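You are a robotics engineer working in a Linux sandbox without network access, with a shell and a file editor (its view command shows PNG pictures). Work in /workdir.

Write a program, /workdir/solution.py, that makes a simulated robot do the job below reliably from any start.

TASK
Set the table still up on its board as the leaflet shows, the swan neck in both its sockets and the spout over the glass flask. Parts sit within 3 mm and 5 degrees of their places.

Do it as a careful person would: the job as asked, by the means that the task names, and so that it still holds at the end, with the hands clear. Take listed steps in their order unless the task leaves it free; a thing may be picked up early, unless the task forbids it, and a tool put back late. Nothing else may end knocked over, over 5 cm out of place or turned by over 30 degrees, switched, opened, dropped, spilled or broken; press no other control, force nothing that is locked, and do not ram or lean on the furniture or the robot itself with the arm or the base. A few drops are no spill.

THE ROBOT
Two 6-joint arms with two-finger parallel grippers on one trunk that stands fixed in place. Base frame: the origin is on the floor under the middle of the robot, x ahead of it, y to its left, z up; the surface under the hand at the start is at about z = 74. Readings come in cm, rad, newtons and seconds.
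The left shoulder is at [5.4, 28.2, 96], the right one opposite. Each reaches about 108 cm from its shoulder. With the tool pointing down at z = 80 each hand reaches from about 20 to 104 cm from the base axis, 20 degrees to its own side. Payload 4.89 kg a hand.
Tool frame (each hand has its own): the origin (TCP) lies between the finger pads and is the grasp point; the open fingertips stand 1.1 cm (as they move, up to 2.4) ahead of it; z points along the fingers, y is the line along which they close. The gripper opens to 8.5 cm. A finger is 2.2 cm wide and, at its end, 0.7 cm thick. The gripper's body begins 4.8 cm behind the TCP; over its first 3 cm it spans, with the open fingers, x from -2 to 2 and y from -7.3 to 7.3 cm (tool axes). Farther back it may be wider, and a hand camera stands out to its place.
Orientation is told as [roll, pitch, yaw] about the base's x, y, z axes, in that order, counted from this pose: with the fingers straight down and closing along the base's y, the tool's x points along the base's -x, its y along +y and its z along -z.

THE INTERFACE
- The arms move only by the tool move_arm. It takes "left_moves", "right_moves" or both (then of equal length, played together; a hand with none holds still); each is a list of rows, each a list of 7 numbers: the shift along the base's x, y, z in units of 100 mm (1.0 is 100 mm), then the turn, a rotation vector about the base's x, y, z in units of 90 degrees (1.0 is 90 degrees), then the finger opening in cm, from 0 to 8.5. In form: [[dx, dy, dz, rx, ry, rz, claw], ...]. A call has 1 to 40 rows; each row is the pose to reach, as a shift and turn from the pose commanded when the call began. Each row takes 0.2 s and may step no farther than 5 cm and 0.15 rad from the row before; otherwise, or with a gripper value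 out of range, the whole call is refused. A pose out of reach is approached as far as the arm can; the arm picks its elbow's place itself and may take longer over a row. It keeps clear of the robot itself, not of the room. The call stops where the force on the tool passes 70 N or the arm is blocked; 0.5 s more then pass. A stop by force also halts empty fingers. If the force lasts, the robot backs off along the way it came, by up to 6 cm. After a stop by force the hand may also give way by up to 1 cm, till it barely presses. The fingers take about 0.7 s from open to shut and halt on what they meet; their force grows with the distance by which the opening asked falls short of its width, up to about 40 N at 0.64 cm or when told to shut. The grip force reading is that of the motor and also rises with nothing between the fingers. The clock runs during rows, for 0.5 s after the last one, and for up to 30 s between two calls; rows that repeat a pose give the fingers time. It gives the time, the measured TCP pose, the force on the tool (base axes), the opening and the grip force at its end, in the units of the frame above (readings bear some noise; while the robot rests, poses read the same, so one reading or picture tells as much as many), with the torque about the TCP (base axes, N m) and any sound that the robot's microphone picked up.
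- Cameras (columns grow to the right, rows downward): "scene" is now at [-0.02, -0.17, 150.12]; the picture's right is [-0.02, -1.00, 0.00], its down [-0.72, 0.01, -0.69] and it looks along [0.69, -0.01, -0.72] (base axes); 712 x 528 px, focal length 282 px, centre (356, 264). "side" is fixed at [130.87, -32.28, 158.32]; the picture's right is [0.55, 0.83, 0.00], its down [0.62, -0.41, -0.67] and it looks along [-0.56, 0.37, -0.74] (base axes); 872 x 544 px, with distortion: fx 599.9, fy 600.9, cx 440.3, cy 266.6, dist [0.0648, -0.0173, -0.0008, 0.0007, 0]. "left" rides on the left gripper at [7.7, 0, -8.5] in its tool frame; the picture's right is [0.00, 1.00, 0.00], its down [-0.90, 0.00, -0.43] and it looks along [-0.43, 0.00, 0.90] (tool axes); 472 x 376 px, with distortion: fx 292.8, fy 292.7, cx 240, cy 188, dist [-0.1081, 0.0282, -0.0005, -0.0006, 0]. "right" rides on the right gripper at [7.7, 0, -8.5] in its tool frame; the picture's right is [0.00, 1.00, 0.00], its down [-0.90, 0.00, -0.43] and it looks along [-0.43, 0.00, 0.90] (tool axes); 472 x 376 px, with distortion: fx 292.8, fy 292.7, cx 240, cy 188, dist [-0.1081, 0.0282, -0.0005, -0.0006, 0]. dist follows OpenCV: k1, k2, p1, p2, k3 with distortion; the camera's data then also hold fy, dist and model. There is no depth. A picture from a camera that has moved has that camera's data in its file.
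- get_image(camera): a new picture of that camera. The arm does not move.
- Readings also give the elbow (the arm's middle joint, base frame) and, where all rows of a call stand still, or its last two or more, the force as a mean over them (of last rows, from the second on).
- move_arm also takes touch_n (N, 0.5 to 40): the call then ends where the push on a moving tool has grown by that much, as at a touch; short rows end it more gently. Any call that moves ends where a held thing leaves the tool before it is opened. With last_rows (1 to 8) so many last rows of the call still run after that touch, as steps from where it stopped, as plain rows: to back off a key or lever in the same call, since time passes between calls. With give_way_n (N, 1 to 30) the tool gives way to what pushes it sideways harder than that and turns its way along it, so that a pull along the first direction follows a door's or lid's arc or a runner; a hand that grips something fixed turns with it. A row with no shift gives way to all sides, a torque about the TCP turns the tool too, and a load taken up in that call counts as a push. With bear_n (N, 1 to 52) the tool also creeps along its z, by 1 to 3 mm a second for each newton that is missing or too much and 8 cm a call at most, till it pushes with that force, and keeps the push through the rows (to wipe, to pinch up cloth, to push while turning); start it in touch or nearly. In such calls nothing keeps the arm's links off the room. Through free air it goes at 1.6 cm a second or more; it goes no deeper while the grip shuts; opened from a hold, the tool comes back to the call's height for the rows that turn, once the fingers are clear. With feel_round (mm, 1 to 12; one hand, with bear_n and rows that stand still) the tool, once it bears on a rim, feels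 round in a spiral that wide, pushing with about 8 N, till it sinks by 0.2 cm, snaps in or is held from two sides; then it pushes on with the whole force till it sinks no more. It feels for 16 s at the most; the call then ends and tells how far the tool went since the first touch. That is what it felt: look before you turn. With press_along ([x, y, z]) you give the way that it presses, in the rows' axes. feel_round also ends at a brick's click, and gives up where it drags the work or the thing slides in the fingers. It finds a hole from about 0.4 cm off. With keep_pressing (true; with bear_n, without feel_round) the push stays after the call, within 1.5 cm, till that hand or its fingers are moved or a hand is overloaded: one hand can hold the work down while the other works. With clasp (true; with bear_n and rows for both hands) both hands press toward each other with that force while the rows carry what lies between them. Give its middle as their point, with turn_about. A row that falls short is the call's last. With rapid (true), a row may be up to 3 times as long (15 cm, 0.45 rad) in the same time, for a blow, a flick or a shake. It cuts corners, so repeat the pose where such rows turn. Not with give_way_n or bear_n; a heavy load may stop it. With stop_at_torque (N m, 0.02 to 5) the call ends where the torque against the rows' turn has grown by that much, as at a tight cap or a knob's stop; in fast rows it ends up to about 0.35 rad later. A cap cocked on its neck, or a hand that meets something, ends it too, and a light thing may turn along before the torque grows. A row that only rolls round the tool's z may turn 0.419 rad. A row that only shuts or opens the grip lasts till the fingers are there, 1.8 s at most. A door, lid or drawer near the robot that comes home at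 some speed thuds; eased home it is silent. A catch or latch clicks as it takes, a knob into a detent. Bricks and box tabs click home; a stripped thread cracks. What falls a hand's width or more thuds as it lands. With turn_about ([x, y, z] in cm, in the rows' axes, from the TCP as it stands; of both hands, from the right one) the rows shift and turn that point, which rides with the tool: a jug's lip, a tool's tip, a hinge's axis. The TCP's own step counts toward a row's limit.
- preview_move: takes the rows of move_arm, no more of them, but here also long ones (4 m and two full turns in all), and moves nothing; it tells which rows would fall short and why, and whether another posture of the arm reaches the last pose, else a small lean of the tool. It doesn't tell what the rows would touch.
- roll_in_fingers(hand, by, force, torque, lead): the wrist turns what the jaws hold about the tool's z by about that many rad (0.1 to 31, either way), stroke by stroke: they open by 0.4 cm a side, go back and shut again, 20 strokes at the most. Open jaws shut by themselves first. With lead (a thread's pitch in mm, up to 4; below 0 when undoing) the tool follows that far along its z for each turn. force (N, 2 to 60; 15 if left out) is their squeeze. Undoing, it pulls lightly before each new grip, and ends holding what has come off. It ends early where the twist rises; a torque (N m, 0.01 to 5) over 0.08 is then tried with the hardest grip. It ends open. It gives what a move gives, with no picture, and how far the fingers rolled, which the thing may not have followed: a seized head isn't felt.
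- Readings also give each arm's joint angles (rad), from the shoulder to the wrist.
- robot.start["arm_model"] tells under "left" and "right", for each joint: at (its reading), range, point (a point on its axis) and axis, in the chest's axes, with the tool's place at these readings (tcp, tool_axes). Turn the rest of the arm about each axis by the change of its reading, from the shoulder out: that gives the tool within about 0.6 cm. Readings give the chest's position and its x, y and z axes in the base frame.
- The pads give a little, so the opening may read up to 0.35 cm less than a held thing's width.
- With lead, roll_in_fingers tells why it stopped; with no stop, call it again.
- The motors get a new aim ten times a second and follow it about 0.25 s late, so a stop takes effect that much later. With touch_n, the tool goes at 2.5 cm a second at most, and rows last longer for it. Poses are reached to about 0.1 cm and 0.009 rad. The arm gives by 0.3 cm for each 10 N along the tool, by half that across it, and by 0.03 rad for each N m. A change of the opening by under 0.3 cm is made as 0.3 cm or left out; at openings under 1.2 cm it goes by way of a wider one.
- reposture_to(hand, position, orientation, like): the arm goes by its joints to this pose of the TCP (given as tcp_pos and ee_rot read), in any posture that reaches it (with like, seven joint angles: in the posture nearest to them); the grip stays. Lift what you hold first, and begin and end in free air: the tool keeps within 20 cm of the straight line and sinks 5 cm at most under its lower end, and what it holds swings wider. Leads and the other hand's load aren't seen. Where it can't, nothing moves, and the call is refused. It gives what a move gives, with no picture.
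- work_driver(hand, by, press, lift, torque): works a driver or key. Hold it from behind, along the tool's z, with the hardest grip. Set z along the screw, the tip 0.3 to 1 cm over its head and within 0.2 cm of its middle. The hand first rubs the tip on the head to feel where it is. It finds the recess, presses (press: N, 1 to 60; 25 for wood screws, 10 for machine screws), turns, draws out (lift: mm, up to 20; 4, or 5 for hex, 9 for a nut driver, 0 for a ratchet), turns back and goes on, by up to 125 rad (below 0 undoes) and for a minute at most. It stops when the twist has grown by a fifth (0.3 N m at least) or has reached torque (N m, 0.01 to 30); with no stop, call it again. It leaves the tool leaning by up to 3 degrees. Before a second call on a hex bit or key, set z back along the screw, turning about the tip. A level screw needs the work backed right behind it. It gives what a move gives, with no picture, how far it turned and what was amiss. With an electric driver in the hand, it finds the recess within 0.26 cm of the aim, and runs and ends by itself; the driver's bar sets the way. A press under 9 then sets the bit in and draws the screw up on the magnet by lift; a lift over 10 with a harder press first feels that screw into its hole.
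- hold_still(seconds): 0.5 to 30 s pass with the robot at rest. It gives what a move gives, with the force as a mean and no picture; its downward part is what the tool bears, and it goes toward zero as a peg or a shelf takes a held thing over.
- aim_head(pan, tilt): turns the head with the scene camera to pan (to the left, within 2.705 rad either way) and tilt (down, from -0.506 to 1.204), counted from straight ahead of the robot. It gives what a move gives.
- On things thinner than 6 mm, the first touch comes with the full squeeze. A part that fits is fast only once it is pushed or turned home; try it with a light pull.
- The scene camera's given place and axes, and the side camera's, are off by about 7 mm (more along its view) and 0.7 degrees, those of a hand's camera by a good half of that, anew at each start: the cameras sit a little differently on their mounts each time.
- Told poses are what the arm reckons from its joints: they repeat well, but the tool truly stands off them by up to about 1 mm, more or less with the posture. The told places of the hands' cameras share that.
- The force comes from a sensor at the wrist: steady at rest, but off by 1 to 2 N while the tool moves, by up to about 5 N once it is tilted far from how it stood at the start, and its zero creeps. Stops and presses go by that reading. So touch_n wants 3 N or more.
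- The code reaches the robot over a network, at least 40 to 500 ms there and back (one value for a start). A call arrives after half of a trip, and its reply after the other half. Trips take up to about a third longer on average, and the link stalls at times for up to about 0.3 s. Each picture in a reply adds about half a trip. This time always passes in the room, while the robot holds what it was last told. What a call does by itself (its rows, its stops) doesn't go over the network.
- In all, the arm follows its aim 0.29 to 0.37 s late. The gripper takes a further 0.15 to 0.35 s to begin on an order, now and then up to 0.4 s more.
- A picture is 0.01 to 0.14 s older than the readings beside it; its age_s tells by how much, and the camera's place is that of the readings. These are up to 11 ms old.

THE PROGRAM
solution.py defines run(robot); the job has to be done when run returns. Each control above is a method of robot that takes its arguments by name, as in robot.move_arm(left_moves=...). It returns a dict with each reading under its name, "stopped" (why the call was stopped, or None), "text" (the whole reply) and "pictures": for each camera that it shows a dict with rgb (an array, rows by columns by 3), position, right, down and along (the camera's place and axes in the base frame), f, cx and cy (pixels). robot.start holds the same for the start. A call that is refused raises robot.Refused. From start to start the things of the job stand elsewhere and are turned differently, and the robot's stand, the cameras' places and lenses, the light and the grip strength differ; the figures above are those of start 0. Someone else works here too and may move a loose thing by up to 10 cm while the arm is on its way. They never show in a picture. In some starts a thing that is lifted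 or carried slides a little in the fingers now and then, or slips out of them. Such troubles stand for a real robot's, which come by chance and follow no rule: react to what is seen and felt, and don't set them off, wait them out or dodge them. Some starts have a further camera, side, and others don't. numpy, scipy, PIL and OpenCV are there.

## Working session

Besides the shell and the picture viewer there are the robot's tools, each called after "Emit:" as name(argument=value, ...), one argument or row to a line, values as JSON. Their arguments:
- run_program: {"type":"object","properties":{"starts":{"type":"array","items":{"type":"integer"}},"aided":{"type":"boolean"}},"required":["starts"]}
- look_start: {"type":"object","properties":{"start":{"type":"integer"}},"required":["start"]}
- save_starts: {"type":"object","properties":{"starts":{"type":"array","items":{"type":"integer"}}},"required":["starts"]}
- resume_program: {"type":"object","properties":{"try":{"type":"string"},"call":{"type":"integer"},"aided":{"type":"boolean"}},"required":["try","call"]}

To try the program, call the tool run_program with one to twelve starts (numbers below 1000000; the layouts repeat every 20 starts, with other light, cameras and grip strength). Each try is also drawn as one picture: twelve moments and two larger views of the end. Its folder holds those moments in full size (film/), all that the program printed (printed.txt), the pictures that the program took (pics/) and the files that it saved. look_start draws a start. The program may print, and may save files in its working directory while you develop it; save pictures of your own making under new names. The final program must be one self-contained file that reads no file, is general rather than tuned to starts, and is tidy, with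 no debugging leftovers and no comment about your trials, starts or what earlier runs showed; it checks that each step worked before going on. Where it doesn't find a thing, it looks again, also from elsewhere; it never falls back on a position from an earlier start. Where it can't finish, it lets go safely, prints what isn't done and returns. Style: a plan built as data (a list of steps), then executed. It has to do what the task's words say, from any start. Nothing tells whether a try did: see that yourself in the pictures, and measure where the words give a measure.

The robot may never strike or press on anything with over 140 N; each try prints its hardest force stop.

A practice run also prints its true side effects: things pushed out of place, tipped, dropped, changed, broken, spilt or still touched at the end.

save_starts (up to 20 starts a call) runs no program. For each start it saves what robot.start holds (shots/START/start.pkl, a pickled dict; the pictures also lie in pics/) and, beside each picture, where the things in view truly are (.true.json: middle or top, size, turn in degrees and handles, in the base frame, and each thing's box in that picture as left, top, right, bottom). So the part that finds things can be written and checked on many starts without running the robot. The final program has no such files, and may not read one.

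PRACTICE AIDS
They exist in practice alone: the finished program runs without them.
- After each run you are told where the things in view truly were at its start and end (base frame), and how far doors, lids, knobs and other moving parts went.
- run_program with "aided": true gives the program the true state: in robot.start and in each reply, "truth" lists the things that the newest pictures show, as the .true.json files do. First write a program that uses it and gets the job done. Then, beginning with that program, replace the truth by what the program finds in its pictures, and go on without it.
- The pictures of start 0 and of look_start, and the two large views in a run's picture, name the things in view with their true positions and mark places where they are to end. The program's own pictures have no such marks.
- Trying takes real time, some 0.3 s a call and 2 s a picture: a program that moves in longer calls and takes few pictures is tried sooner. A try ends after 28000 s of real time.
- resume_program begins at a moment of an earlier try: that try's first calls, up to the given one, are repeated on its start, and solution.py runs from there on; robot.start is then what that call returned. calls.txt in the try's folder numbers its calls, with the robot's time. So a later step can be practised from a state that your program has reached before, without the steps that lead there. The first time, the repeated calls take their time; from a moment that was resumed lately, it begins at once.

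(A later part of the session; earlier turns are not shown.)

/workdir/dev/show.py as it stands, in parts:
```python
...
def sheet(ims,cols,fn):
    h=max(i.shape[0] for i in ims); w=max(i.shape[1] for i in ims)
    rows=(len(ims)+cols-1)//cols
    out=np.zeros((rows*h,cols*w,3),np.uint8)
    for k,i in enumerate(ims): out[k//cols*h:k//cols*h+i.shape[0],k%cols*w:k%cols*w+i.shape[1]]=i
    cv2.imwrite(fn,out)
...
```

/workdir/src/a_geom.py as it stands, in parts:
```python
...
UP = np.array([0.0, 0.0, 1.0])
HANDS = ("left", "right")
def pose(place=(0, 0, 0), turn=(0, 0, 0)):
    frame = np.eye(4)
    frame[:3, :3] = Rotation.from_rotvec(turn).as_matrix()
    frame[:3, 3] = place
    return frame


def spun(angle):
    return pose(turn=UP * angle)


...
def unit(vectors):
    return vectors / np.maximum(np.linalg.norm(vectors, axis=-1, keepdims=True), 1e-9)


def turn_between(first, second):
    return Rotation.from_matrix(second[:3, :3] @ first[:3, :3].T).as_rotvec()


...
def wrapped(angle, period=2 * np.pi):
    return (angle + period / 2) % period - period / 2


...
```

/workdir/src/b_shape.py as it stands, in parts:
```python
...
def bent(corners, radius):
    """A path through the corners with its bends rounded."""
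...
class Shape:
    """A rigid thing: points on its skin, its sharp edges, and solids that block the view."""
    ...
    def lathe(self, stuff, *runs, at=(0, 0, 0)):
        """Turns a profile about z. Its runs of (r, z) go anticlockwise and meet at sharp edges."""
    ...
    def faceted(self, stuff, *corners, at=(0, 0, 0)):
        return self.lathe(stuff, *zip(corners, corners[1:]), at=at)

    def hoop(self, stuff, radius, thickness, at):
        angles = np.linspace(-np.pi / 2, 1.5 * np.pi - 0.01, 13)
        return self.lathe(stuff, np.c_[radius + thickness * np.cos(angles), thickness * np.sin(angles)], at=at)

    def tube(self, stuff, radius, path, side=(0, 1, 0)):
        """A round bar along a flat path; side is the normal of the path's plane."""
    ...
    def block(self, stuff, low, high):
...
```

```bash
cd /workdir; ls start0/pics shots/3 shots/3/pics runs/005_start1 ; cat solution.py; cat shots/3/pics/000_scene.true.json | head -80
```

```text
runs/005_start1:
calls.txt
film
film.png
pics
printed.txt
shots.pkl
solution.py

shots/3:
pics
start.pkl

shots/3/pics:
000_left.json
000_left.png
000_left.true.json
000_right.json
000_right.png
000_right.true.json
000_scene.json
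000_scene.png
000_scene.true.json
000_side.json
000_side.png
000_side.true.json

start0/pics:
000_left.json
000_left.png
000_right.json
000_right.png
000_scene.json
000_scene.png
000_side.json
000_side.png
import numpy as np, pickle, time
from scipy.spatial.transform import Rotation as Rot
R0=np.diag([-1.,1,-1])
def rz(a): return Rot.from_euler('z',a).as_matrix()
def ry(a): return Rot.from_euler('y',a).as_matrix()
def rx(a): return Rot.from_euler('x',a).as_matrix()
CAM=np.array([7.7,0,-8.5])
class Bot:
    def __init__(s,robot):
        s.r=robot; s.last=robot.start; s.grip={'left':8.5,'right':8.5}; s.shots=[]
    def pose(s,h):
        return np.array(s.last[h+'_tcp_pos']),Rot.from_euler('xyz',s.last[h+'_ee_rot']).as_matrix()@R0
    def go(s,h,p=None,R=None,g=None,step=4.,turn=.13,**kw):
        p0,Ra=s.pose(h)
        p=p0 if p is None else np.array(p,float); R=Ra if R is None else R
        if g is not None: s.grip[h]=g
        d=p-p0; w=Rot.from_matrix(R@Ra.T).as_rotvec()
        n=int(max(1,np.ceil(np.linalg.norm(d)/step),np.ceil(np.linalg.norm(w)/turn)))
        rows=[[*(d*k/n/10),*(w*k/n/(np.pi/2)),s.grip[h]] for k in range(1,n+1)]
        rows=[[float(v) for v in r] for r in rows]
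        t=time.time()
        s.last=s.r.move_arm(**{h+'_moves':rows},**kw)
        p1,R1=s.pose(h)
        print('go',h,np.round(p,2),'err',np.round(p1-p,2),round(np.linalg.norm(Rot.from_matrix(R@R1.T).as_rotvec()),3),s.last['stopped'],list(s.last.get('pictures',{})),'F',s.last[h+'_wrist_force'],'w',s.last[h+'_grip_width'],s.last[h+'_grip_force'],'t',s.last['time'],round(time.time()-t,1))
        return s.last
    def shot(s,h,tag):
        r=s.r.get_image(camera=h)
        p=dict(r['pictures'][h]); p['tag']=tag; p['cam']=h; p['truth']=r.get('truth'); p['tcp']=s.pose(h) if h in s.grip else None
        s.shots.append(p); s.lastimg=r
        return p
    def save(s): pickle.dump(s.shots,open('shots.pkl','wb'))
    def view(s,h,target,az,el,dist,tag):
        # camera looks along azimuth az, el below the horizon
        R=rz(np.radians(az))@ry(-np.radians(64.43-el))@R0
        along=R@np.array([-.4316,0,.902])
        s.go(h,np.array(target)-along*dist-R@CAM,R)
        return s.shot(h,tag)
def run(robot):
    b=Bot(robot)
    T={t['name']:t for t in robot.start['truth']}
    def look(h,tag):
        p=b.shot(h,tag); p['w']=b.last[h+'_grip_width']
        for t in p['truth']: T[t['name']]=t
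        return p
    def say(n): print('   TRUE',n,T[n]['centre'],T[n]['yaw'],T[n]['tilt'],T[n]['foot_top_z'])
    def still(h,s=.6):
        b.last=robot.hold_still(seconds=s); print('   still',b.last[h+'_tcp_pos'],b.last[h+'_ee_rot'],b.last[h+'_wrist_force'],b.last[h+'_torque'],b.last[h+'_grip_width'])
    h='left'
    for d in ([1,0,0],[0,0,0],[.003,0,0],[.003,0,0],[0,0,0],[0,.005,0],[0,-.005,0],[-1,0,0],[0,0,0]):
        n=3 if abs(d[0])==1 else 1
        b.last=robot.move_arm(left_moves=[[*(float(x*(k+1)/n) for x in d),0,0,0,8.5] for k in range(n)]); print(d,b.last['left_tcp_pos'],b.last['left_ee_rot']); still(h)
    B=T['still board']; a=np.radians(B['yaw']); bx=np.array([np.cos(a),np.sin(a),0]); bc=np.array([*B['centre'][:2],74.])
    park={'left':[45,55,108],'right':[45,-45,108]}
    def item(h,n,w,gz,seat,off=lambda y:np.zeros(3),yaw=lambda y:0,yaw2=0,off2=np.zeros(3),coff=0,side=np.zeros(3)):
        o='left' if h=='right' else 'right'
        if np.linalg.norm(b.pose(o)[0]-park[o])>2: b.go(o,park[o],R0)
        for k in range(2):
            t=T[n]; y=np.radians(t['yaw']); c=np.array([*t['centre'][:2],t['foot_top_z'][0]])-coff*np.array([np.cos(y),np.sin(y),0])
            g=c+off(y)+[0,0,gz]; R=rz(yaw(y))@R0
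            b.go(h,g+[0,0,[20,7][k]],R,8.5 if k==0 else min(8.5,w+2)); look(h,n+' above')
        t=T[n]; y=np.radians(t['yaw']); c=np.array([*t['centre'][:2],t['foot_top_z'][0]])-coff*np.array([np.cos(y),np.sin(y),0])
        g=c+off(y)+[0,0,gz]; R=rz(yaw(y))@R0
        b.go(h,g+[0,0,7],R); b.go(h,g,R,step=2); still(h); look(h,n+' around')
        b.go(h,g,R,0); still(h); look(h,n+' gripped'); say(n)
        b.go(h,g+[0,0,4],R,step=1); still(h); look(h,n+' lifted'); say(n)
        s=bc+seat[0]*bx+[0,0,seat[1]+gz]+off2; R2=rz(yaw2)@R0; top=max(s[2]+6,87+gz)
        b.go(h,[*g[:2],top],R); b.go(h,[*(s+side)[:2],top],R2,step=3); still(h); look(h,n+' high'); say(n)
        # side look by the other hand
        u=np.radians(40 if o=='right' else -40)
        b.view(o,[*s[:2],top-gz+2],np.degrees(u)*1.7,20,28,n+' seen'); b.go(o,park[o],R0)
        b.go(h,s+side+[0,0,2],R2,step=2); b.go(h,s+[0,0,2],R2); look(h,n+' hover'); say(n)
        t=T[n]; y=np.radians(t['yaw']); c=np.array([*t['centre'][:2],0])-coff*np.array([np.cos(y),np.sin(y),0])
        e=bc+seat[0]*bx-c; e[2]=0; s=s+e
        b.go(h,s+[0,0,2],R2); still(h)
        b.go(h,s-[0,0,.8],R2,step=.12,touch_n=4); print(b.last['text'].split('\n')[0][:200],[k for k in b.last if not k.startswith(('left','right'))]); still(h); print('   seat at',b.pose(h)[0][2]-gz-74); look(h,n+' seated'); say(n)
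        b.go(h,None,R2,min(8.5,w+1.2)); still(h)
        b.go(h,b.pose(h)[0]+[0,0,8],R2,step=2); look(h,n+' done'); say(n); b.go(h,[*s[:2],max(s[2]+8,103)],R2,8.5)
        b.save()
    W=lambda x,p:(x+p/2)%p-p/2
    item('left','spirit burner',4.4,3.,(-8,1.6))
    ty=lambda y:W(y-a,2*np.pi/3)
    item('left','iron trivet',1.,4.3,(-8,1.6),off=lambda y:rz(ty(y))@[0,4.5,0],yaw=ty,off2=np.array([0,4.5,0]))
    item('left','copper boiler',5.8,7.65,(-8,5.5))
    item('left','brass sieve',1.3,4.3,(-8,11.))
    item('left','copper column',5.8,4.,(-8,11.5))
    item('right','onion dome',2.2,6.85,(-8,15.5))
    item('right','glass flask',2.4,6.35,(11,1.6),yaw2=a,side=.6*bx)
    item('right','copper cooler',5.7,6.,(5,7.6),yaw=lambda y:np.radians(55),yaw2=W(np.radians(55)+a-np.radians(T['copper cooler']['yaw']),2*np.pi),coff=1.75)
    item('right','swan neck pipe',1.,7.5,(-1.5,15.4),yaw=lambda y:y,yaw2=a)
    for az in(0,60): b.view('right',bc+[0,0,12],az,40,35,'end')
    b.save()
{"time_s": 0.0, "things": [{"name": "still board", "centre": [76.3, 4.4, 79.1], "size": [29.0, 13.0, 10.2], "yaw": 1.0, "tilt": 0, "foot_top_z": [74.0, 84.2], "box": [356, 221, 397, 286]}, {"name": "spirit burner", "centre": [51.3, 13.2, 75.7], "size": [4.4, 4.4, 3.4], "yaw": 155.0, "tilt": 0, "foot_top_z": [74.0, 77.4], "box": [337, 297, 351, 311]}, {"name": "iron trivet", "centre": [74.6, 23.5, 76.2], "size": [10.0, 10.0, 4.4], "yaw": -166.0, "tilt": 0, "foot_top_z": [74.0, 78.4], "box": [315, 236, 341, 261]}, {"name": "copper boiler", "centre": [55.0, 46.9, 77.5], "size": [10.4, 10.4, 7.0], "yaw": 151.0, "tilt": 0, "foot_top_z": [74.0, 81.0], "box": [234, 265, 266, 294]}, {"name": "brass sieve", "centre": [51.0, 33.5, 75.7], "size": [5.1, 5.1, 3.5], "yaw": 18.0, "tilt": 0, "foot_top_z": [74.0, 77.5], "box":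 [277, 291, 292, 305]}, {"name": "copper column", "centre": [75.9, 49.0, 76.5], "size": [5.8, 5.8, 5.0], "yaw": 7.0, "tilt": 0, "foot_top_z": [74.0, 79.0], "box": [257, 230, 275, 248]}, {"name": "onion dome", "centre": [56.2, -30.0, 76.9], "size": [7.2, 7.2, 5.8], "yaw": -138.0, "tilt": 0, "foot_top_z": [74.0, 79.8], "box": [468, 296, 491, 316]}, {"name": "copper cooler", "centre": [61.9, -18.8, 78.5], "size": [9.3, 5.8, 9.0], "yaw": 161.0, "tilt": 0, "foot_top_z": [74.0, 83.0], "box": [434, 267, 457, 301]}, {"name": "swan neck pipe", "centre": [77.4, -27.3, 80.2], "size": [14.8, 1.8, 9.7], "yaw": -61.0, "tilt": 0, "foot_top_z": [75.4, 85.1], "box": [449, 244, 482, 255]}, {"name": "glass flask", "centre": [60.1, -6.9, 76.5], "size": [4.0, 4.0, 5.0], "yaw": -28.0, "tilt": 0, "foot_top_z": [74.0, 79.0], "box": [400, 280, 413, 296]}, {"name": "leaflet", "centre": [98.5, 36.1, 87.3], "size": [42.0, 19.3, 26.5], "yaw": -84.0, "tilt": 0, "foot_top_z": [74.0, 100.5], "box": [260, 151, 361, 229]}, {"name": "pipe rest", "centre": [77.4, -27.3, 77.7], "size": [17.4, 5.6, 7.3], "yaw": -61.0, "tilt": 0, "foot_top_z": [74.0, 81.3], "box": [438, 250, 486, 271]}]}
```

View /workdir/start0/pics/000_scene.png

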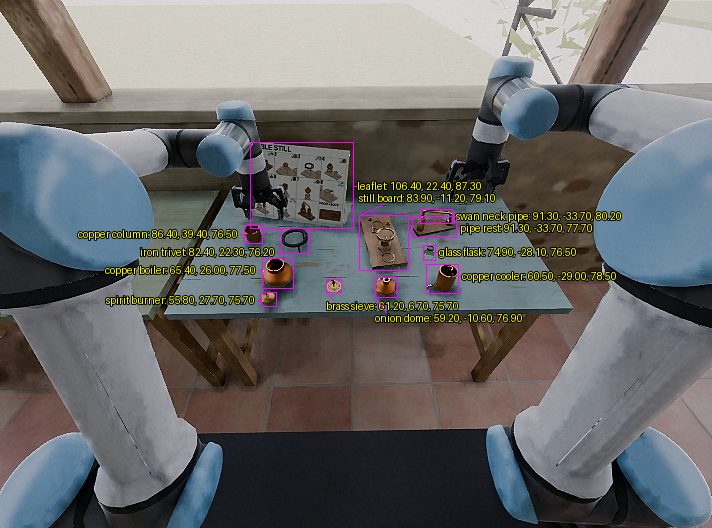

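View /workdir/start0/pics/000_side.png

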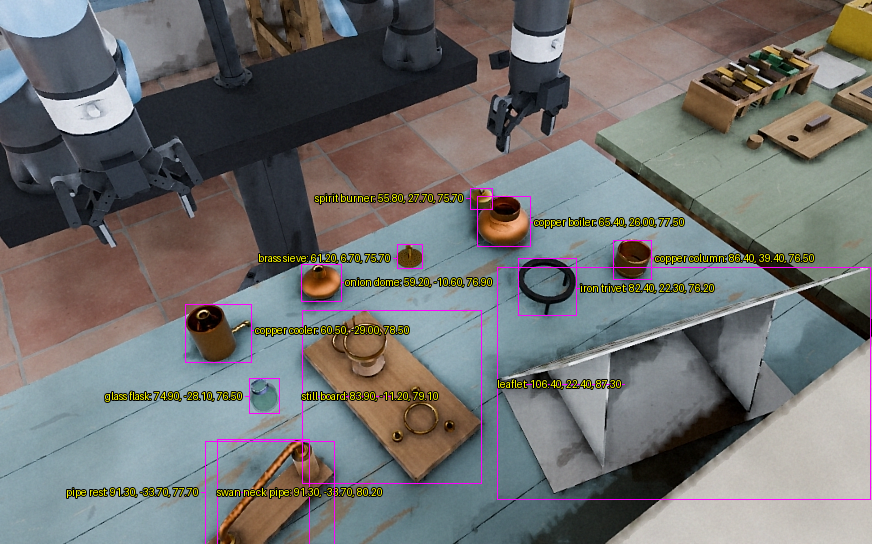

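```bash
cd /workdir; ls runs/003_start0/pics | head -30; cat dev/tab.py; python - <<'E'
import pickle,cv2,numpy as np,sys
sys.path.insert(0,'dev'); from show import sheet
ims=[]
for s in range(20):
    d=pickle.load(open(f'shots/{s}/start.pkl','rb'))
    ims.append(d['pictures']['left' if s%2 else 'right']['rgb'][::-1,::-1,::-1])
sheet([cv2.resize(i,None,fx=.8,fy=.8,interpolation=cv2.INTER_AREA) for i in ims],5,'dev/a.png')
print([k for k in d]); print({k:v for k,v in d['pictures']['left'].items() if k!='rgb'})
print(d['arm_model'])
E
```

```text
000_left.json
000_left.png
000_right.json
000_right.png
000_scene.json
000_scene.png
000_side.json
000_side.png
005_left.json
005_left.png
007_left.json
007_left.png
009_left.json
009_left.png
012_left.json
012_left.png
014_left.json
014_left.png
016_left.json
016_left.png
019_left.json
019_left.png
021_left.json
021_left.png
023_left.json
023_left.png
026_left.json
026_left.png
028_left.json
028_left.png
import json,pickle,glob
import numpy as np
for s in range(20):
    T={}
    for f in glob.glob(f'shots/{s}/pics/*.true.json'):
        for t in json.load(open(f))['things']: T[t['name']]=t
    st=pickle.load(open(f'shots/{s}/start.pkl','rb'))
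    print(s, 'L',st['left_tcp_pos'],'R',st['right_tcp_pos'],st['head pan, tilt'],st['chest position'],{k:(v['rgb'].shape[:2],v['f'],'dist' in v) for k,v in st['pictures'].items()}, st['pictures']['scene']['position'])
    for n,t in T.items():
        ex={k:v for k,v in t.items() if k not in('name','centre','size','yaw','tilt','foot_top_z','box')}
        print('   ',n.ljust(16),t['centre'],t['size'],t['yaw'],t['tilt'],t['foot_top_z'],ex)
['stopped', 'text', 'time', 'left_tcp_pos', 'left_ee_rot', 'left_wrist_force', 'left_torque', 'left_grip_width', 'left_grip_force', 'left_joint angles', 'left_elbow', 'right_tcp_pos', 'right_ee_rot', 'right_wrist_force', 'right_torque', 'right_grip_width', 'right_grip_force', 'right_joint angles', 'right_elbow', 'chest position', 'chest axes', 'head pan, tilt', 'pictures', 'arm_model']
{'position': array([ 46.66,  25.99, 117.23]), 'right': array([ 0.0027,  1.    , -0.0017]), 'down': array([ 0.9034, -0.0016,  0.4288]), 'along': array([ 0.4288, -0.0027, -0.9034]), 'f': 292.8, 'cx': 240.0, 'cy': 188.0, 'fy': 292.7, 'dist': array([-0.1081,  0.0282, -0.0005, -0.0006,  0.    ]), 'model': 'radial', 'age_s': 0.017}
{'left': {'at': [0.05219, 0.00838, 0.0, 1.70484, 1.71304, 1.57027, 0.05079], 'range': [[-2.96706, 2.96706], [-1.65806, 1.95477], [0.0, 0.0], [0.03491, 2.86234], [-1.15192, 4.76475], [-2.96706, 2.96706], [-3.05433, 3.05433]], 'point': [[6.0, 42.0, 0.0], [5.28, 28.22, 0.0], [5.28, 28.22, 0.0], [6.32, 41.28, 42.5], [45.07, 39.26, 36.93], [44.41, 26.58, 36.93], [54.39, 26.05, 26.93]], 'axis': [[0.0, 0.0, -1.0], [0.0521, 0.9986, 0.0], [0.0, 0.0, 0.0], [0.0521, 0.9986, 0.0], [-0.0521, -0.9986, 0.0], [0.9986, -0.0521, -0.0002], [0.0003, 0.0006, 1.0]], 'slides': [False, False, False, False, False, False, False], 'tcp': [54.39, 26.04, 12.73],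 'tool_axes': [[-1.0, 0.0014, 0.0003], [0.0014, 1.0, -0.0006], [-0.0003, -0.0006, -1.0]]}, 'right': {'at': [0.14608, 0.34174, 0.0, 1.40691, 1.7483, 1.5708, 0.14626], 'range': [[-2.96706, 2.96706], [-1.65806, 1.95477], [0.0, 0.0], [0.03491, 2.86234], [-1.15192, 4.76475], [-2.96706, 2.96706], [-3.05433, 3.05433]], 'point': [[6.0, -42.0, 0.0], [3.99, -28.35, 0.0], [3.99, -28.35, 0.0], [19.99, -39.24, 40.04], [58.16, -33.62, 33.11], [56.31, -21.06, 33.11], [66.2, -19.6, 23.1]], 'axis': [[0.0, 0.0, 1.0], [-0.1455, 0.9894, 0.0], [0.0, 0.0, 0.0], [-0.1455, 0.9894, 0.0], [0.1455, -0.9894, 0.0], [-0.9894, -0.1455, 0.0003], [-0.0003, -0.0001, -1.0]], 'slides': [False, False, False, False, False, False, False], 'tcp': [66.2, -19.6, 8.9], 'tool_axes': [[-1.0, 0.0002, 0.0003], [0.0002, 1.0, -0.0001], [-0.0003, -0.0001, -1.0]]}}
```

View /workdir/dev/a.png

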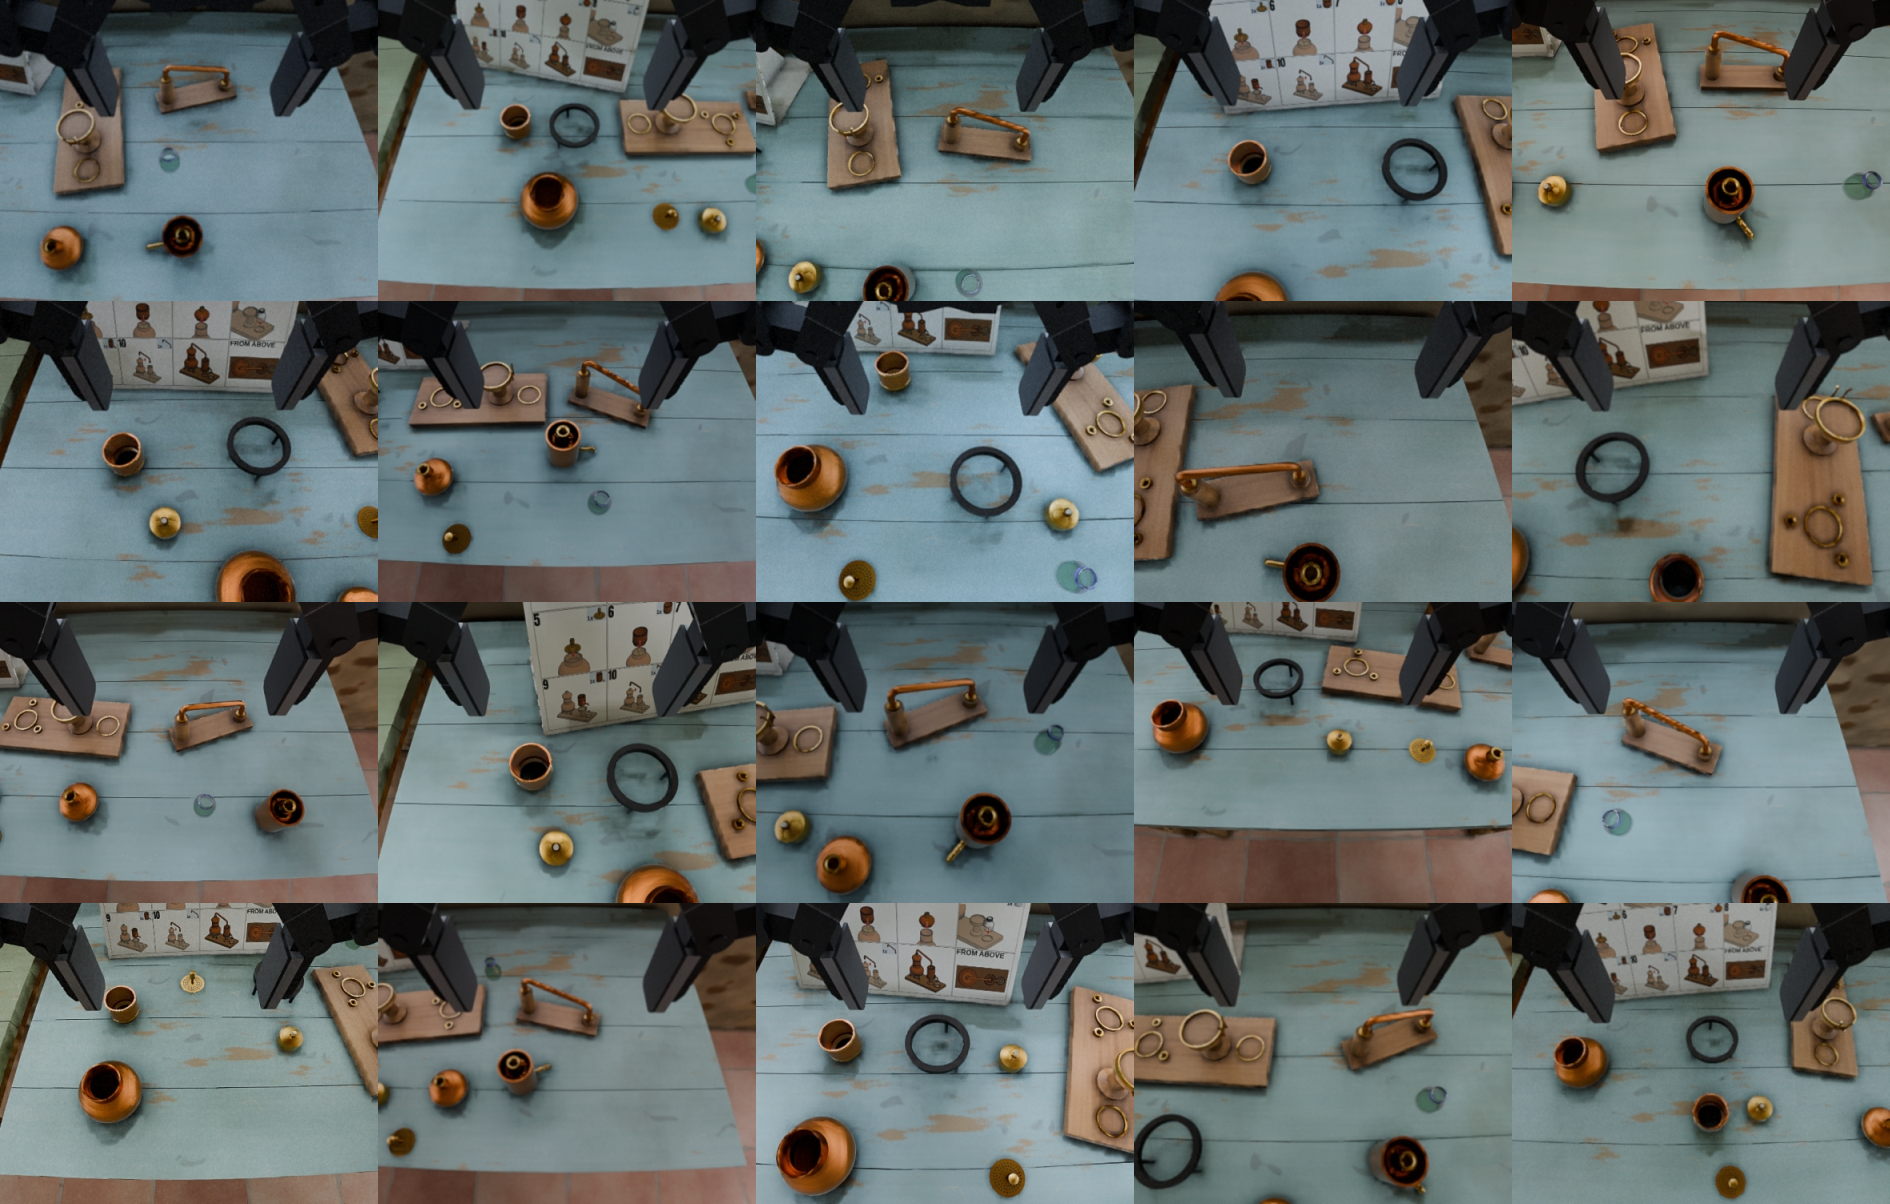

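```bash
cd /workdir; cat > src/c_things.py <<'E'


# ---------------------------------------------------------------- the things of the job

LEGS = [(4.5 * np.cos(a), 4.5 * np.sin(a), 0) for a in np.radians([90, 210, 330])]
NECK_ENDS = ((-6.5, 0, 4.7), (6.5, 0, 0))
NECK_RUN = ((-6.49, 0, 9.25), (6.49, 0, 5.13))


def burner_shape():
    return Shape().faceted(BRASS, (0, 0), (2.21, 0), (2.21, 1.87), (1.5, 2.46), (0.61, 2.55), (0.61, 2.98),
                           (0.37, 2.98), (0.37, 3.4), (0, 3.4))


def trivet_shape():
    shape = Shape().faceted(IRON, (4.01, 3.48), (4.96, 3.48), (4.96, 4.4), (4.01, 4.4), (4.01, 3.48))
    for leg in LEGS:
        shape.faceted(IRON, (0, 0), (0.26, 0), (0.26, 3.48), at=leg)
    return shape


def boiler_shape():
    return Shape().lathe(
        COPPER, [(0, 0), (3.3, 0)],
        [(3.3, 0), (4.33, 0.5), (4.72, 1.1), (5.01, 2), (4.95, 2.9), (4.65, 3.7), (4.11, 4.5), (2.91, 5.48)],
        [(2.91, 5.48), (2.91, 7)], [(2.91, 7), (2.63, 7)], [(2.63, 7), (2.63, 5.4)],
        [(2.63, 5.4), (2.16, 5.4), (2.26, 5), (4.5, 2.5), (3, 0.3), (0, 0.3)])


def sieve_shape():
    return Shape().lathe(BRASS, [(0, 0), (2.4, 0), (2.5, 0.18), (2.4, 0.37), (0.23, 0.37)],
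                         [(0.23, 0.37), (0.23, 1.8)], [(0.23, 1.8), (0.66, 2.19)], [(0.66, 2.19), (0.66, 3.29)],
                         [(0.66, 3.29), (0, 3.5)])


def column_shape():
    return Shape().faceted(COPPER, (2.2, 0), (2.43, 0), (2.43, 1.04), (2.89, 1.04), (2.89, 5), (2.56, 5),
                           (2.56, 1.35), (2.2, 1.35), (2.2, 0))


def dome_shape():
    shape = Shape().lathe(
        COPPER, [(0, 0), (2.46, 0)], [(2.46, 0), (2.46, 1)],
        [(2.46, 1), (2.91, 1.2), (3.38, 1.8), (3.43, 2.4), (3.09, 3), (2.57, 3.6), (1.09, 4.26), (0, 4.26)])
    return shape.faceted(BRASS, (1.14, 4.26), (1.09, 4.26), (1.09, 5.8), (0.77, 5.8), (0.59, 5.5), (0.59, 4.2))


def flask_shape():
    shape = Shape().faceted(GLASS, (0, 0), (1.95, 0), (1.95, 2.32), (1.18, 4.09))
    return shape.faceted(BAND, (1.18, 4.09), (1.21, 4.09), (1.21, 4.69), (1.18, 4.69), (1.18, 4.1))


def cooler_shape():
    shape = Shape().faceted(COPPER, (0, 0), (2.83, 0), (2.83, 7.63), (2.52, 7.63), (2.52, 0.3), (0, 0.3))
    shape.faceted(BRASS, (1.06, 6.5), (1.06, 8.92), (0.77, 8.92), (0.58, 8.62), (0.58, 6.5))
    return shape.tube(BRASS, 0.34, bent([(2.8, 0, 1.49), (5.94, 0, 1.27), (5.94, 0, 0.4)], 0.3))


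def neck_shape():
    high, low = (np.add(end, 1.5 * UP) for end in NECK_ENDS)
    shape = Shape().tube(COPPER, 0.49, bent([high, *NECK_RUN, low], 1.56))
    for end in NECK_ENDS:
        shape.faceted(BRASS, (0, 0), (0.45, 0), (0.45, 1.2), (0.9, 1.2), (0.9, 1.44), (0.49, 1.75), (0, 1.75), at=end)
    return shape


def rest_shape():
    shape = Shape().block(WOOD, (-8.7, -2.8, 0), (8.7, 2.8, 1.03))
    for x, top in ((-6.5, 7.2), (6.5, 2.46)):
        shape.faceted(WOOD, (0, 1.03), (1.36, 1.03), (1.36, top), (0, top), at=(x, 0, 0))
    return shape


def board_shape():
    shape = Shape().block(WOOD, (-14.5, -6.5, 0), (14.5, 6.5, 1.56))
    shape.hoop(BRASS, 2.41, 0.18, (-8, 0, 1.82)).hoop(BRASS, 2.23, 0.18, (11, 0, 1.82))
    for leg in LEGS:
        shape.lathe(BRASS, [(0.34, 1.56), (0.8, 1.56)], [(0.8, 1.56), (0.8, 2.35)],
                    [(0.8, 2.35), (0.54, 2.35), (0.34, 2.15), (0.34, 1.57)], at=np.add(leg, (-8, 0, 0)))
    shape.faceted(WOOD, (0, 1.56), (2.61, 1.56), (2.61, 2.25), (1.44, 3.04), (1.44, 6.3), (3.28, 7.1), (3.28, 7.75),
                  (0, 7.75), at=(5, 0, 0))
    shape.faceted(BRASS, (3.28, 7.75), (3.28, 8.18), (2.95, 8.18), (2.95, 7.75), (2.92, 7.75), at=(5, 0, 0))
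    for side in (-1, 1):
        shape.tube(BRASS, 0.11, bent([(8.7, side * 0.69, 7.3), (8.7, side * 0.69, 9.41), (8.7, side, 10.1)], 0.2),
                   (1, 0, 0))
    return shape


# A grip closes along the y axis of its frame, on that frame's origin, with the fingertips
# `depth` beyond it. `fold` is how often a thing looks the same in a full turn (0: it is round).
Kind = namedtuple("Kind", "build fold width depth grips")


def upright_grips(height, azimuths=(0,), radius=0.0):
    return [spun(azimuth) @ pose((0, radius, height)) @ spun(flip)
            for azimuth in np.radians(azimuths) for flip in ((0, np.pi) if radius else (0,))]


def neck_grips():
    high, low = np.array(NECK_RUN)
    return [pose(high + share * (low - high)) @ spun(flip) for share in (0.47, 0.35, 0.6) for flip in (0, np.pi)]


KINDS = {
    "board": Kind(board_shape, 1, 0, 0, []),
    "rest": Kind(rest_shape, 1, 0, 0, []),
    "burner": Kind(burner_shape, 0, 4.4, 0.55, upright_grips(1.45)),
    "trivet": Kind(trivet_shape, 3, 1.0, 1.7, upright_grips(3.95, range(0, 120, 15), 4.5)),
    "boiler": Kind(boiler_shape, 0, 5.8, 0.75, upright_grips(6.5)),
    "sieve": Kind(sieve_shape, 0, 1.3, 0.8, upright_grips(2.85)),
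    "column": Kind(column_shape, 0, 5.8, 1.5, upright_grips(3.6)),
    "dome": Kind(dome_shape, 0, 2.2, 0.8, upright_grips(5.3)),
    "flask": Kind(flask_shape, 0, 2.4, 0.5, upright_grips(4.4)),
    "cooler": Kind(cooler_shape, 1, 5.7, 1.6, upright_grips(5.8, range(0, 360, 15))),
    "neck": Kind(neck_shape, 1, 1.0, 1.5, neck_grips()),
}
E
python - <<'E'
import pickle,numpy as np
S=pickle.load(open('/workdir/runs/005_start1/shots.pkl','rb'))
for s in S:
    if s['tag'].split()[-1] in('gripped',): print(s['tag'],s['w'],s['tcp'][0])
f=lambda o: np.sqrt(5.7 ** 2 - (o / 2 - 0.6) ** 2) - 3.28
print([ (o,round(f(o),2)) for o in (0,1,1.3,2.2,4.4,5.8,7,8.5)])
E
grep -v "^go" runs/005_start1/printed.txt | grep -A3 "seat at" | head -60
```

```text
spirit burner gripped 4.37 [51.81 11.82 77.06]
iron trivet gripped 1.03 [73.44 40.24 78.26]
copper boiler gripped 5.69 [55.62 41.77 81.58]
brass sieve gripped 1.27 [52.93 20.15 78.33]
copper column gripped 5.69 [71.52 48.77 78.  ]
onion dome gripped 2.21 [50.45 -8.96 80.83]
[(0, np.float64(2.39)), (1, np.float64(2.42)), (1.3, np.float64(2.42)), (2.2, np.float64(2.4)), (4.4, np.float64(2.19)), (5.8, np.float64(1.94)), (7, np.float64(1.63)), (8.5, np.float64(1.1))]
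   seat at 1.8499999999999943
   TRUE spirit burner [72.0, 4.3, 77.5] -149.0 0 [75.8, 79.2]
   still [72.06, 4.31, 78.85] [0.004, -0.001, 0.0] [0.2, 0.4, 0.0] [-0.06, 0.01, 0.02] 5.64
   TRUE spirit burner [72.0, 4.3, 77.5] -149.0 0 [75.8, 79.2]
--
   seat at 1.7600000000000051
   TRUE iron trivet [71.9, 4.3, 78.0] -28.0 0 [75.8, 80.2]
   still [71.87, 8.69, 80.06] [-0.005, -0.005, -0.002] [0.4, 0.8, 0.0] [-0.12, 0.05, 0.01] 2.21
   TRUE iron trivet [71.9, 4.3, 78.0] -28.0 0 [75.8, 80.2]
--
   seat at 5.789999999999992
   TRUE copper boiler [72.0, 4.4, 83.3] 168.0 0 [79.8, 86.9]
   still [72.0, 4.33, 87.45] [-0.002, 0.0, -0.001] [0.4, 0.2, 0.0] [-0.05, 0.04, 0.01] 7.03
   TRUE copper boiler [72.0, 4.3, 83.2] 168.0 0 [79.7, 86.7]
--
   seat at 11.11
   TRUE brass sieve [72.0, 4.3, 86.9] -152.0 0 [85.1, 88.6]
   still [72.1, 4.3, 89.41] [0.0, -0.002, -0.002] [0.3, 0.3, 0.2] [-0.06, 0.05, 0.02] 2.57
   TRUE brass sieve [72.0, 4.3, 86.8] -152.0 0 [85.1, 88.6]
--
   seat at 11.719999999999999
   TRUE copper column [72.1, 4.3, 88.2] 101.0 0 [85.7, 90.7]
   still [72.1, 4.29, 89.72] [0.0, -0.005, -0.002] [0.7, -0.1, 0.1] [-0.01, 0.08, 0.03] 7.03
   TRUE copper column [72.1, 4.3, 88.2] 101.0 0 [85.7, 90.7]
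--
   seat at 15.710000000000008
   TRUE onion dome [72.0, 4.3, 92.6] -22.0 0 [89.7, 95.5]
   still [72.05, 4.34, 96.57] [-0.005, -0.005, 0.004] [0.0, 0.3, 0.3] [-0.03, -0.04, 0.01] 3.43
   TRUE onion dome [72.1, 4.3, 92.6] -22.0 0 [89.7, 95.5]
--
    b.go(h,s-[0,0,.8],R2,step=.12,touch_n=4); print(b.last['text'].split('\n')[0][:200],[k for k in b.last if not k.startswith(('left','right'))]); still(h); print('   seat at',b.pose(h)[0][2]-gz-74); look(h,n+' seated'); say(n)
    ~~~~^^^^^^^^^^^^^^^^^^^^^^^^^^^^^^^^^^^^
  File "solution.py", line 22, in go
    s.last=s.r.move_arm(**{h+'_moves':rows},**kw)
```

```bash
cd /workdir; cat > src/e_arm.py <<'E'


# ---------------------------------------------------------------- arms

DOWNWARD = np.diag([-1.0, 1.0, -1.0, 1.0])
MOST_ROWS = 40
Posture = namedtuple("Posture", "stretch slack roll outward links")


def tool_pose(place, yaw=0.0, tilt=0.0):
    """The tool pointing down, tilted ahead (away from its camera) and then turned."""
    return pose(place, UP * yaw) @ pose(turn=(0, -tilt, 0)) @ DOWNWARD


def line(start, end, step=3.5, turn=0.11, spin=0.0, eased=True):
    """Poses on the way from start to end; spin tells which way round the vertical to go."""
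    rest = turn_between(start, spun(-spin) @ end)
    shift = end[:3, 3] - start[:3, 3]
    size = max(np.linalg.norm(shift) / step, (abs(spin) + np.linalg.norm(rest)) / turn)
    rows = max(1, int(np.ceil(size)))
    speeds = np.r_[0.3, 0.65, np.ones(rows - 1), 0.65, 0.3] if eased and rows > 1 else np.ones(rows)
    way = []
    for share in np.cumsum(speeds) / speeds.sum():
        tool = spun(share * spin) @ pose(turn=share * rest) @ start
        tool[:3, 3] = start[:3, 3] + share * shift
        way.append(tool)
    return way


class Arm:
    """One arm: what it can reach, what it last read, and the calls that move it."""

    def __init__(self, robot, hand):
        self.robot, self.hand, self.reading = robot, hand, robot.start
        model = robot.start["arm_model"][hand]
        point, axis = np.array(model["point"]), np.array(model["axis"])
        self.foot = point[0] + robot.start["chest position"]
        self.side = np.sign(point[0, 1])
        self.offset = (point[5] - point[0]) @ axis[1]
        self.upper, self.fore = (np.linalg.norm(np.cross(point[b] - point[a], axis[1])) for a, b in ((1, 3), (3, 4)))
        self.wrist = abs((point[6] - point[5]) @ axis[5])
        self.flange = abs((point[5] - model["tcp"]) @ axis[6])
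        self.limits = np.array(model["range"])[[1, 3, 4, 6]]
        self.aim, self.claw = self.tool, 8.5

    @property
    def tool(self):
        turn = Rotation.from_euler("xyz", self.reading[f"{self.hand}_ee_rot"]).as_rotvec()
        return pose(self.reading[f"{self.hand}_tcp_pos"], turn) @ DOWNWARD

    @property
    def opening(self):
        return self.reading[f"{self.hand}_grip_width"]

    @property
    def force(self):
        return np.array(self.reading[f"{self.hand}_wrist_force"])

    def posture(self, tools):
        """For tool poses: cm left to full stretch, rad left to a joint's limit, and where the links lie."""
        ahead, along = -tools[..., :3, 0], tools[..., :3, 2]
        hub = tools[..., :3, 3] - self.flange * along - self.foot
        span = np.maximum(np.hypot(hub[..., 0], hub[..., 1]), abs(self.offset) + 1)
        heading = np.arctan2(hub[..., 1], hub[..., 0]) - np.arcsin(self.offset / span)
        outward = np.stack([np.cos(heading), np.sin(heading), 0 * heading], -1)
        normal = np.cross(UP, outward)
        crank = unit(np.cross(along, normal))
        knuckle = hub - self.wrist * crank
        far, high = (knuckle * outward).sum(-1), knuckle[..., 2]
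        length = np.hypot(far, high)
        bend = np.arccos(np.clip((length ** 2 - self.upper ** 2 - self.fore ** 2) / (2 * self.upper * self.fore), -1, 1))
        lift = np.arctan2(far, high) - np.arctan2(self.fore * np.sin(bend), self.upper + self.fore * np.cos(bend))
        pitch = lift + bend + np.arctan2(crank[..., 2], (crank * outward).sum(-1))
        roll = np.arctan2((np.cross(ahead, crank) * along).sum(-1), (ahead * crank).sum(-1))
        joints = np.stack([lift, bend, pitch, roll], -1)
        slack = np.minimum(joints - self.limits[:, 0], self.limits[:, 1] - joints).min(-1)
        slack = np.minimum(slack, 0.8 - np.abs((along * normal).sum(-1)))
        elbow = self.upper * (np.sin(lift)[..., None] * outward + np.cos(lift)[..., None] * UP)
        forearm_end = knuckle - self.offset * normal
        links = [knuckle, (knuckle + forearm_end) / 2] + [forearm_end + share * (elbow - forearm_end)
                                                          for share in (0, 0.2, 0.4, 0.6)]
        return Posture(self.upper + self.fore - length, slack, roll, outward, np.stack(links, -2) + self.foot)

    def drawn_in(self, tools, spare=0.9):
        """The same poses, those out of reach drawn toward the shoulder."""
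        tools = np.array(tools)
        for _ in range(4):
            posture = self.posture(tools)
            tools[..., :3, 3] -= posture.outward * np.maximum(spare - posture.stretch, 0)[..., None]
        return tools

    def spin_between(self, start, end):
        """The turn about the vertical from start to end that the last joint can follow."""
        posture = self.posture(np.array([start, end]))
        headings = np.arctan2(posture.outward[:, 1], posture.outward[:, 0])
        rough = np.diff(posture.roll + headings)[0]
        twist = Rotation.from_rotvec(turn_between(start, end)).as_quat()
        return rough + wrapped(2 * np.arctan2(twist[2], twist[3]) - rough)

    def follow(self, way, claw=None, **options):
        """Plays the poses. Tells whether the tool got to the last one without a stop."""
        self.claw = self.claw if claw is None else float(np.clip(claw, 0, 8.5))
        for first in range(0, len(way), MOST_ROWS):
            batch = way[first:first + MOST_ROWS]
            rows = [[*((tool[:3, 3] - self.aim[:3, 3]) / 10).tolist(),
                     *(turn_between(self.aim, tool) / (np.pi / 2)).tolist(), self.claw] for tool in batch]
            self.reading = self.robot.move_arm(**{f"{self.hand}_moves": rows}, **options)
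            self.aim = batch[-1]
            if (self.reading["stopped"] or np.linalg.norm((self.tool - self.aim)[:3, 3]) > 0.6
                    or np.linalg.norm(turn_between(self.tool, self.aim)) > 0.04):
                self.aim = self.tool
                return False
        return True

    def go(self, tool, claw=None, step=3.5, **options):
        return self.follow(line(self.aim, tool, step, spin=self.spin_between(self.aim, tool)), claw, **options)

    def rest(self, seconds=0.5):
        self.reading = self.robot.hold_still(seconds=seconds)

    def set_claw(self, opening):
        self.follow([self.aim], opening)
        self.rest()
E
cat > dev/survey_run.py <<'E'

import pickle
SURVEY=[(46,42,108,0),(46,14,108,0),(72,12,108,0),(60,8,106,90),(72,26,106,160),(72,42,108,0),(64,46,106,-90)]
def run(robot):
    arms={h:Arm(robot,h) for h in HANDS}; out=[]
    def shot(h,tag):
        r=robot.get_image(camera=h); p=dict(r['pictures'][h]); p.update(tag=tag,cam=h,truth=r.get('truth'),tool=arms[h].tool if h in arms else None,w=8.5); out.append(p)
    def park(a): print(a.go(tool_pose((38,62*a.side,112))),a.reading['stopped'])
    for a in arms.values():
        t=a.aim.copy(); t[2,3]=max(t[2,3],108); a.go(t); park(a)
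    shot('scene','scene')
    for h,a in arms.items():
        for x,y,z,yaw in SURVEY:
            t=tool_pose((x,y*a.side,z),np.radians(yaw)*a.side); ok=a.go(t); P=a.posture(a.tool)
            print(h,ok,(a.tool-t)[:3,3].round(2),turn_between(t,a.tool).round(3),round(P.roll,3),a.reading[h+'_joint angles'][-1],a.reading['time'])
            shot(h,'survey')
        park(a)
    pickle.dump(out,open('shots.pkl','wb'))
E
cat src/a_geom.py src/e_arm.py dev/survey_run.py > solution.py; df -h /workdir | tail -1; du -sh runs/*
```

```text
/dev/vda        252G  1.6G   80G   2% /
1.6M	runs/002_start1
16M	runs/003_start0
59M	runs/004_start0
52M	runs/005_start1
```

Emit:
run_program(
  starts=[2],
  aided=true,
)

```text
start 2: the program ran to its end; ended at 77 s after 35 calls; force stops 0; side effects: none; picture: runs/006_start2/film.png
truly, at the start (base frame, cm): still board middle [83.7, -4.0, 79.1], turned -169.0 degrees; spirit burner middle [54.0, 1.0, 75.7], turned -69.0 degrees; iron trivet middle [72.1, 18.7, 76.2], turned 120.0 degrees; copper boiler middle [49.8, 34.6, 77.5], turned -43.0 degrees; brass sieve middle [59.3, 22.2, 75.7], turned -25.0 degrees; copper column middle [69.9, 32.7, 76.5], turned -3.0 degrees; onion dome middle [56.0, 11.7, 76.9], turned -84.0 degrees; copper cooler middle [52.5, -11.9, 78.5], turned 119.0 degrees; swan neck pipe middle [77.6, -28.7, 80.2], turned -97.0 degrees; glass flask middle [53.8, -24.4, 76.5], turned -133.0 degrees; pipe rest middle [77.6, -28.7, 77.7], turned -97.0 degrees; leaflet middle [95.7, 32.9, 87.3], turned -102.0 degrees
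truly, at the end (base frame, cm): still board middle [83.7, -4.0, 79.1], turned -169.0 degrees; spirit burner middle [54.0, 1.0, 75.7], turned -69.0 degrees; iron trivet middle [72.1, 18.7, 76.2], turned 120.0 degrees; copper boiler middle [49.8, 34.6, 77.5], turned -43.0 degrees; brass sieve middle [59.3, 22.2, 75.7], turned -25.0 degrees; copper column middle [69.9, 32.7, 76.5], turned -3.0 degrees; onion dome middle [56.0, 11.7, 76.9], turned -84.0 degrees; copper cooler middle [52.5, -11.9, 78.5], turned 119.0 degrees; swan neck pipe middle [77.6, -28.7, 80.2], turned -97.0 degrees; glass flask middle [53.8, -24.4, 76.5], turned -133.0 degrees
True None
True None
left True [-0.04  0.    0.04] [0. 0. 0.] -0.342 -0.342 13.4
left True [-0.06  0.01 -0.02] [0. 0. 0.] 0.333 0.332 16.5
left True [-0.06  0.01 -0.07] [ 0.     0.    -0.002] 0.239 0.239 19.6
left True [-0.01  0.06 -0.01] [-0.     0.004  0.   ] 1.92 1.92 24.1
left True [-0.02  0.03  0.01] [-0.002 -0.    -0.004] 2.827 2.827 28.0
left True [-0.05  0.06 -0.01] [-0.     0.002  0.002] -0.203 -0.204 34.7
left True [-0.05  0.05  0.  ] [-0.002 -0.002 -0.   ] -1.875 -1.873 39.2
True None
right True [-0.03  0.06  0.01] [0. 0. 0.] 0.34 -0.339 46.4
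right True [-0.03  0.08 -0.02] [-0.002  0.     0.   ] -0.335 0.335 49.5
right True [-0.02  0.02 -0.02] [0. 0. 0.] -0.241 0.241 52.6
right True [-0.02  0.07  0.01] [-0.005 -0.003 -0.   ] -1.925 1.925 57.1
right True [-0.05  0.05  0.03] [0.002 0.005 0.001] -2.831 2.831 61.0
right True [ 0.01  0.03 -0.04] [ 0.003 -0.002  0.004] 0.209 -0.208 67.7
right True [ 0.02  0.04 -0.03] [ 0.004 -0.002 -0.004] 1.87 -1.869 72.2
True None
```

```bash
cd /workdir; sed -i 's/^            print(h,ok.*$/            ok or print("short",h,x,y)/; s/def park(a): .*/def park(a): a.go(tool_pose((38,62*a.side,112))) or print("park failed")/' dev/survey_run.py; cat src/a_geom.py src/e_arm.py dev/survey_run.py > solution.py
```

```text
(no output)
```

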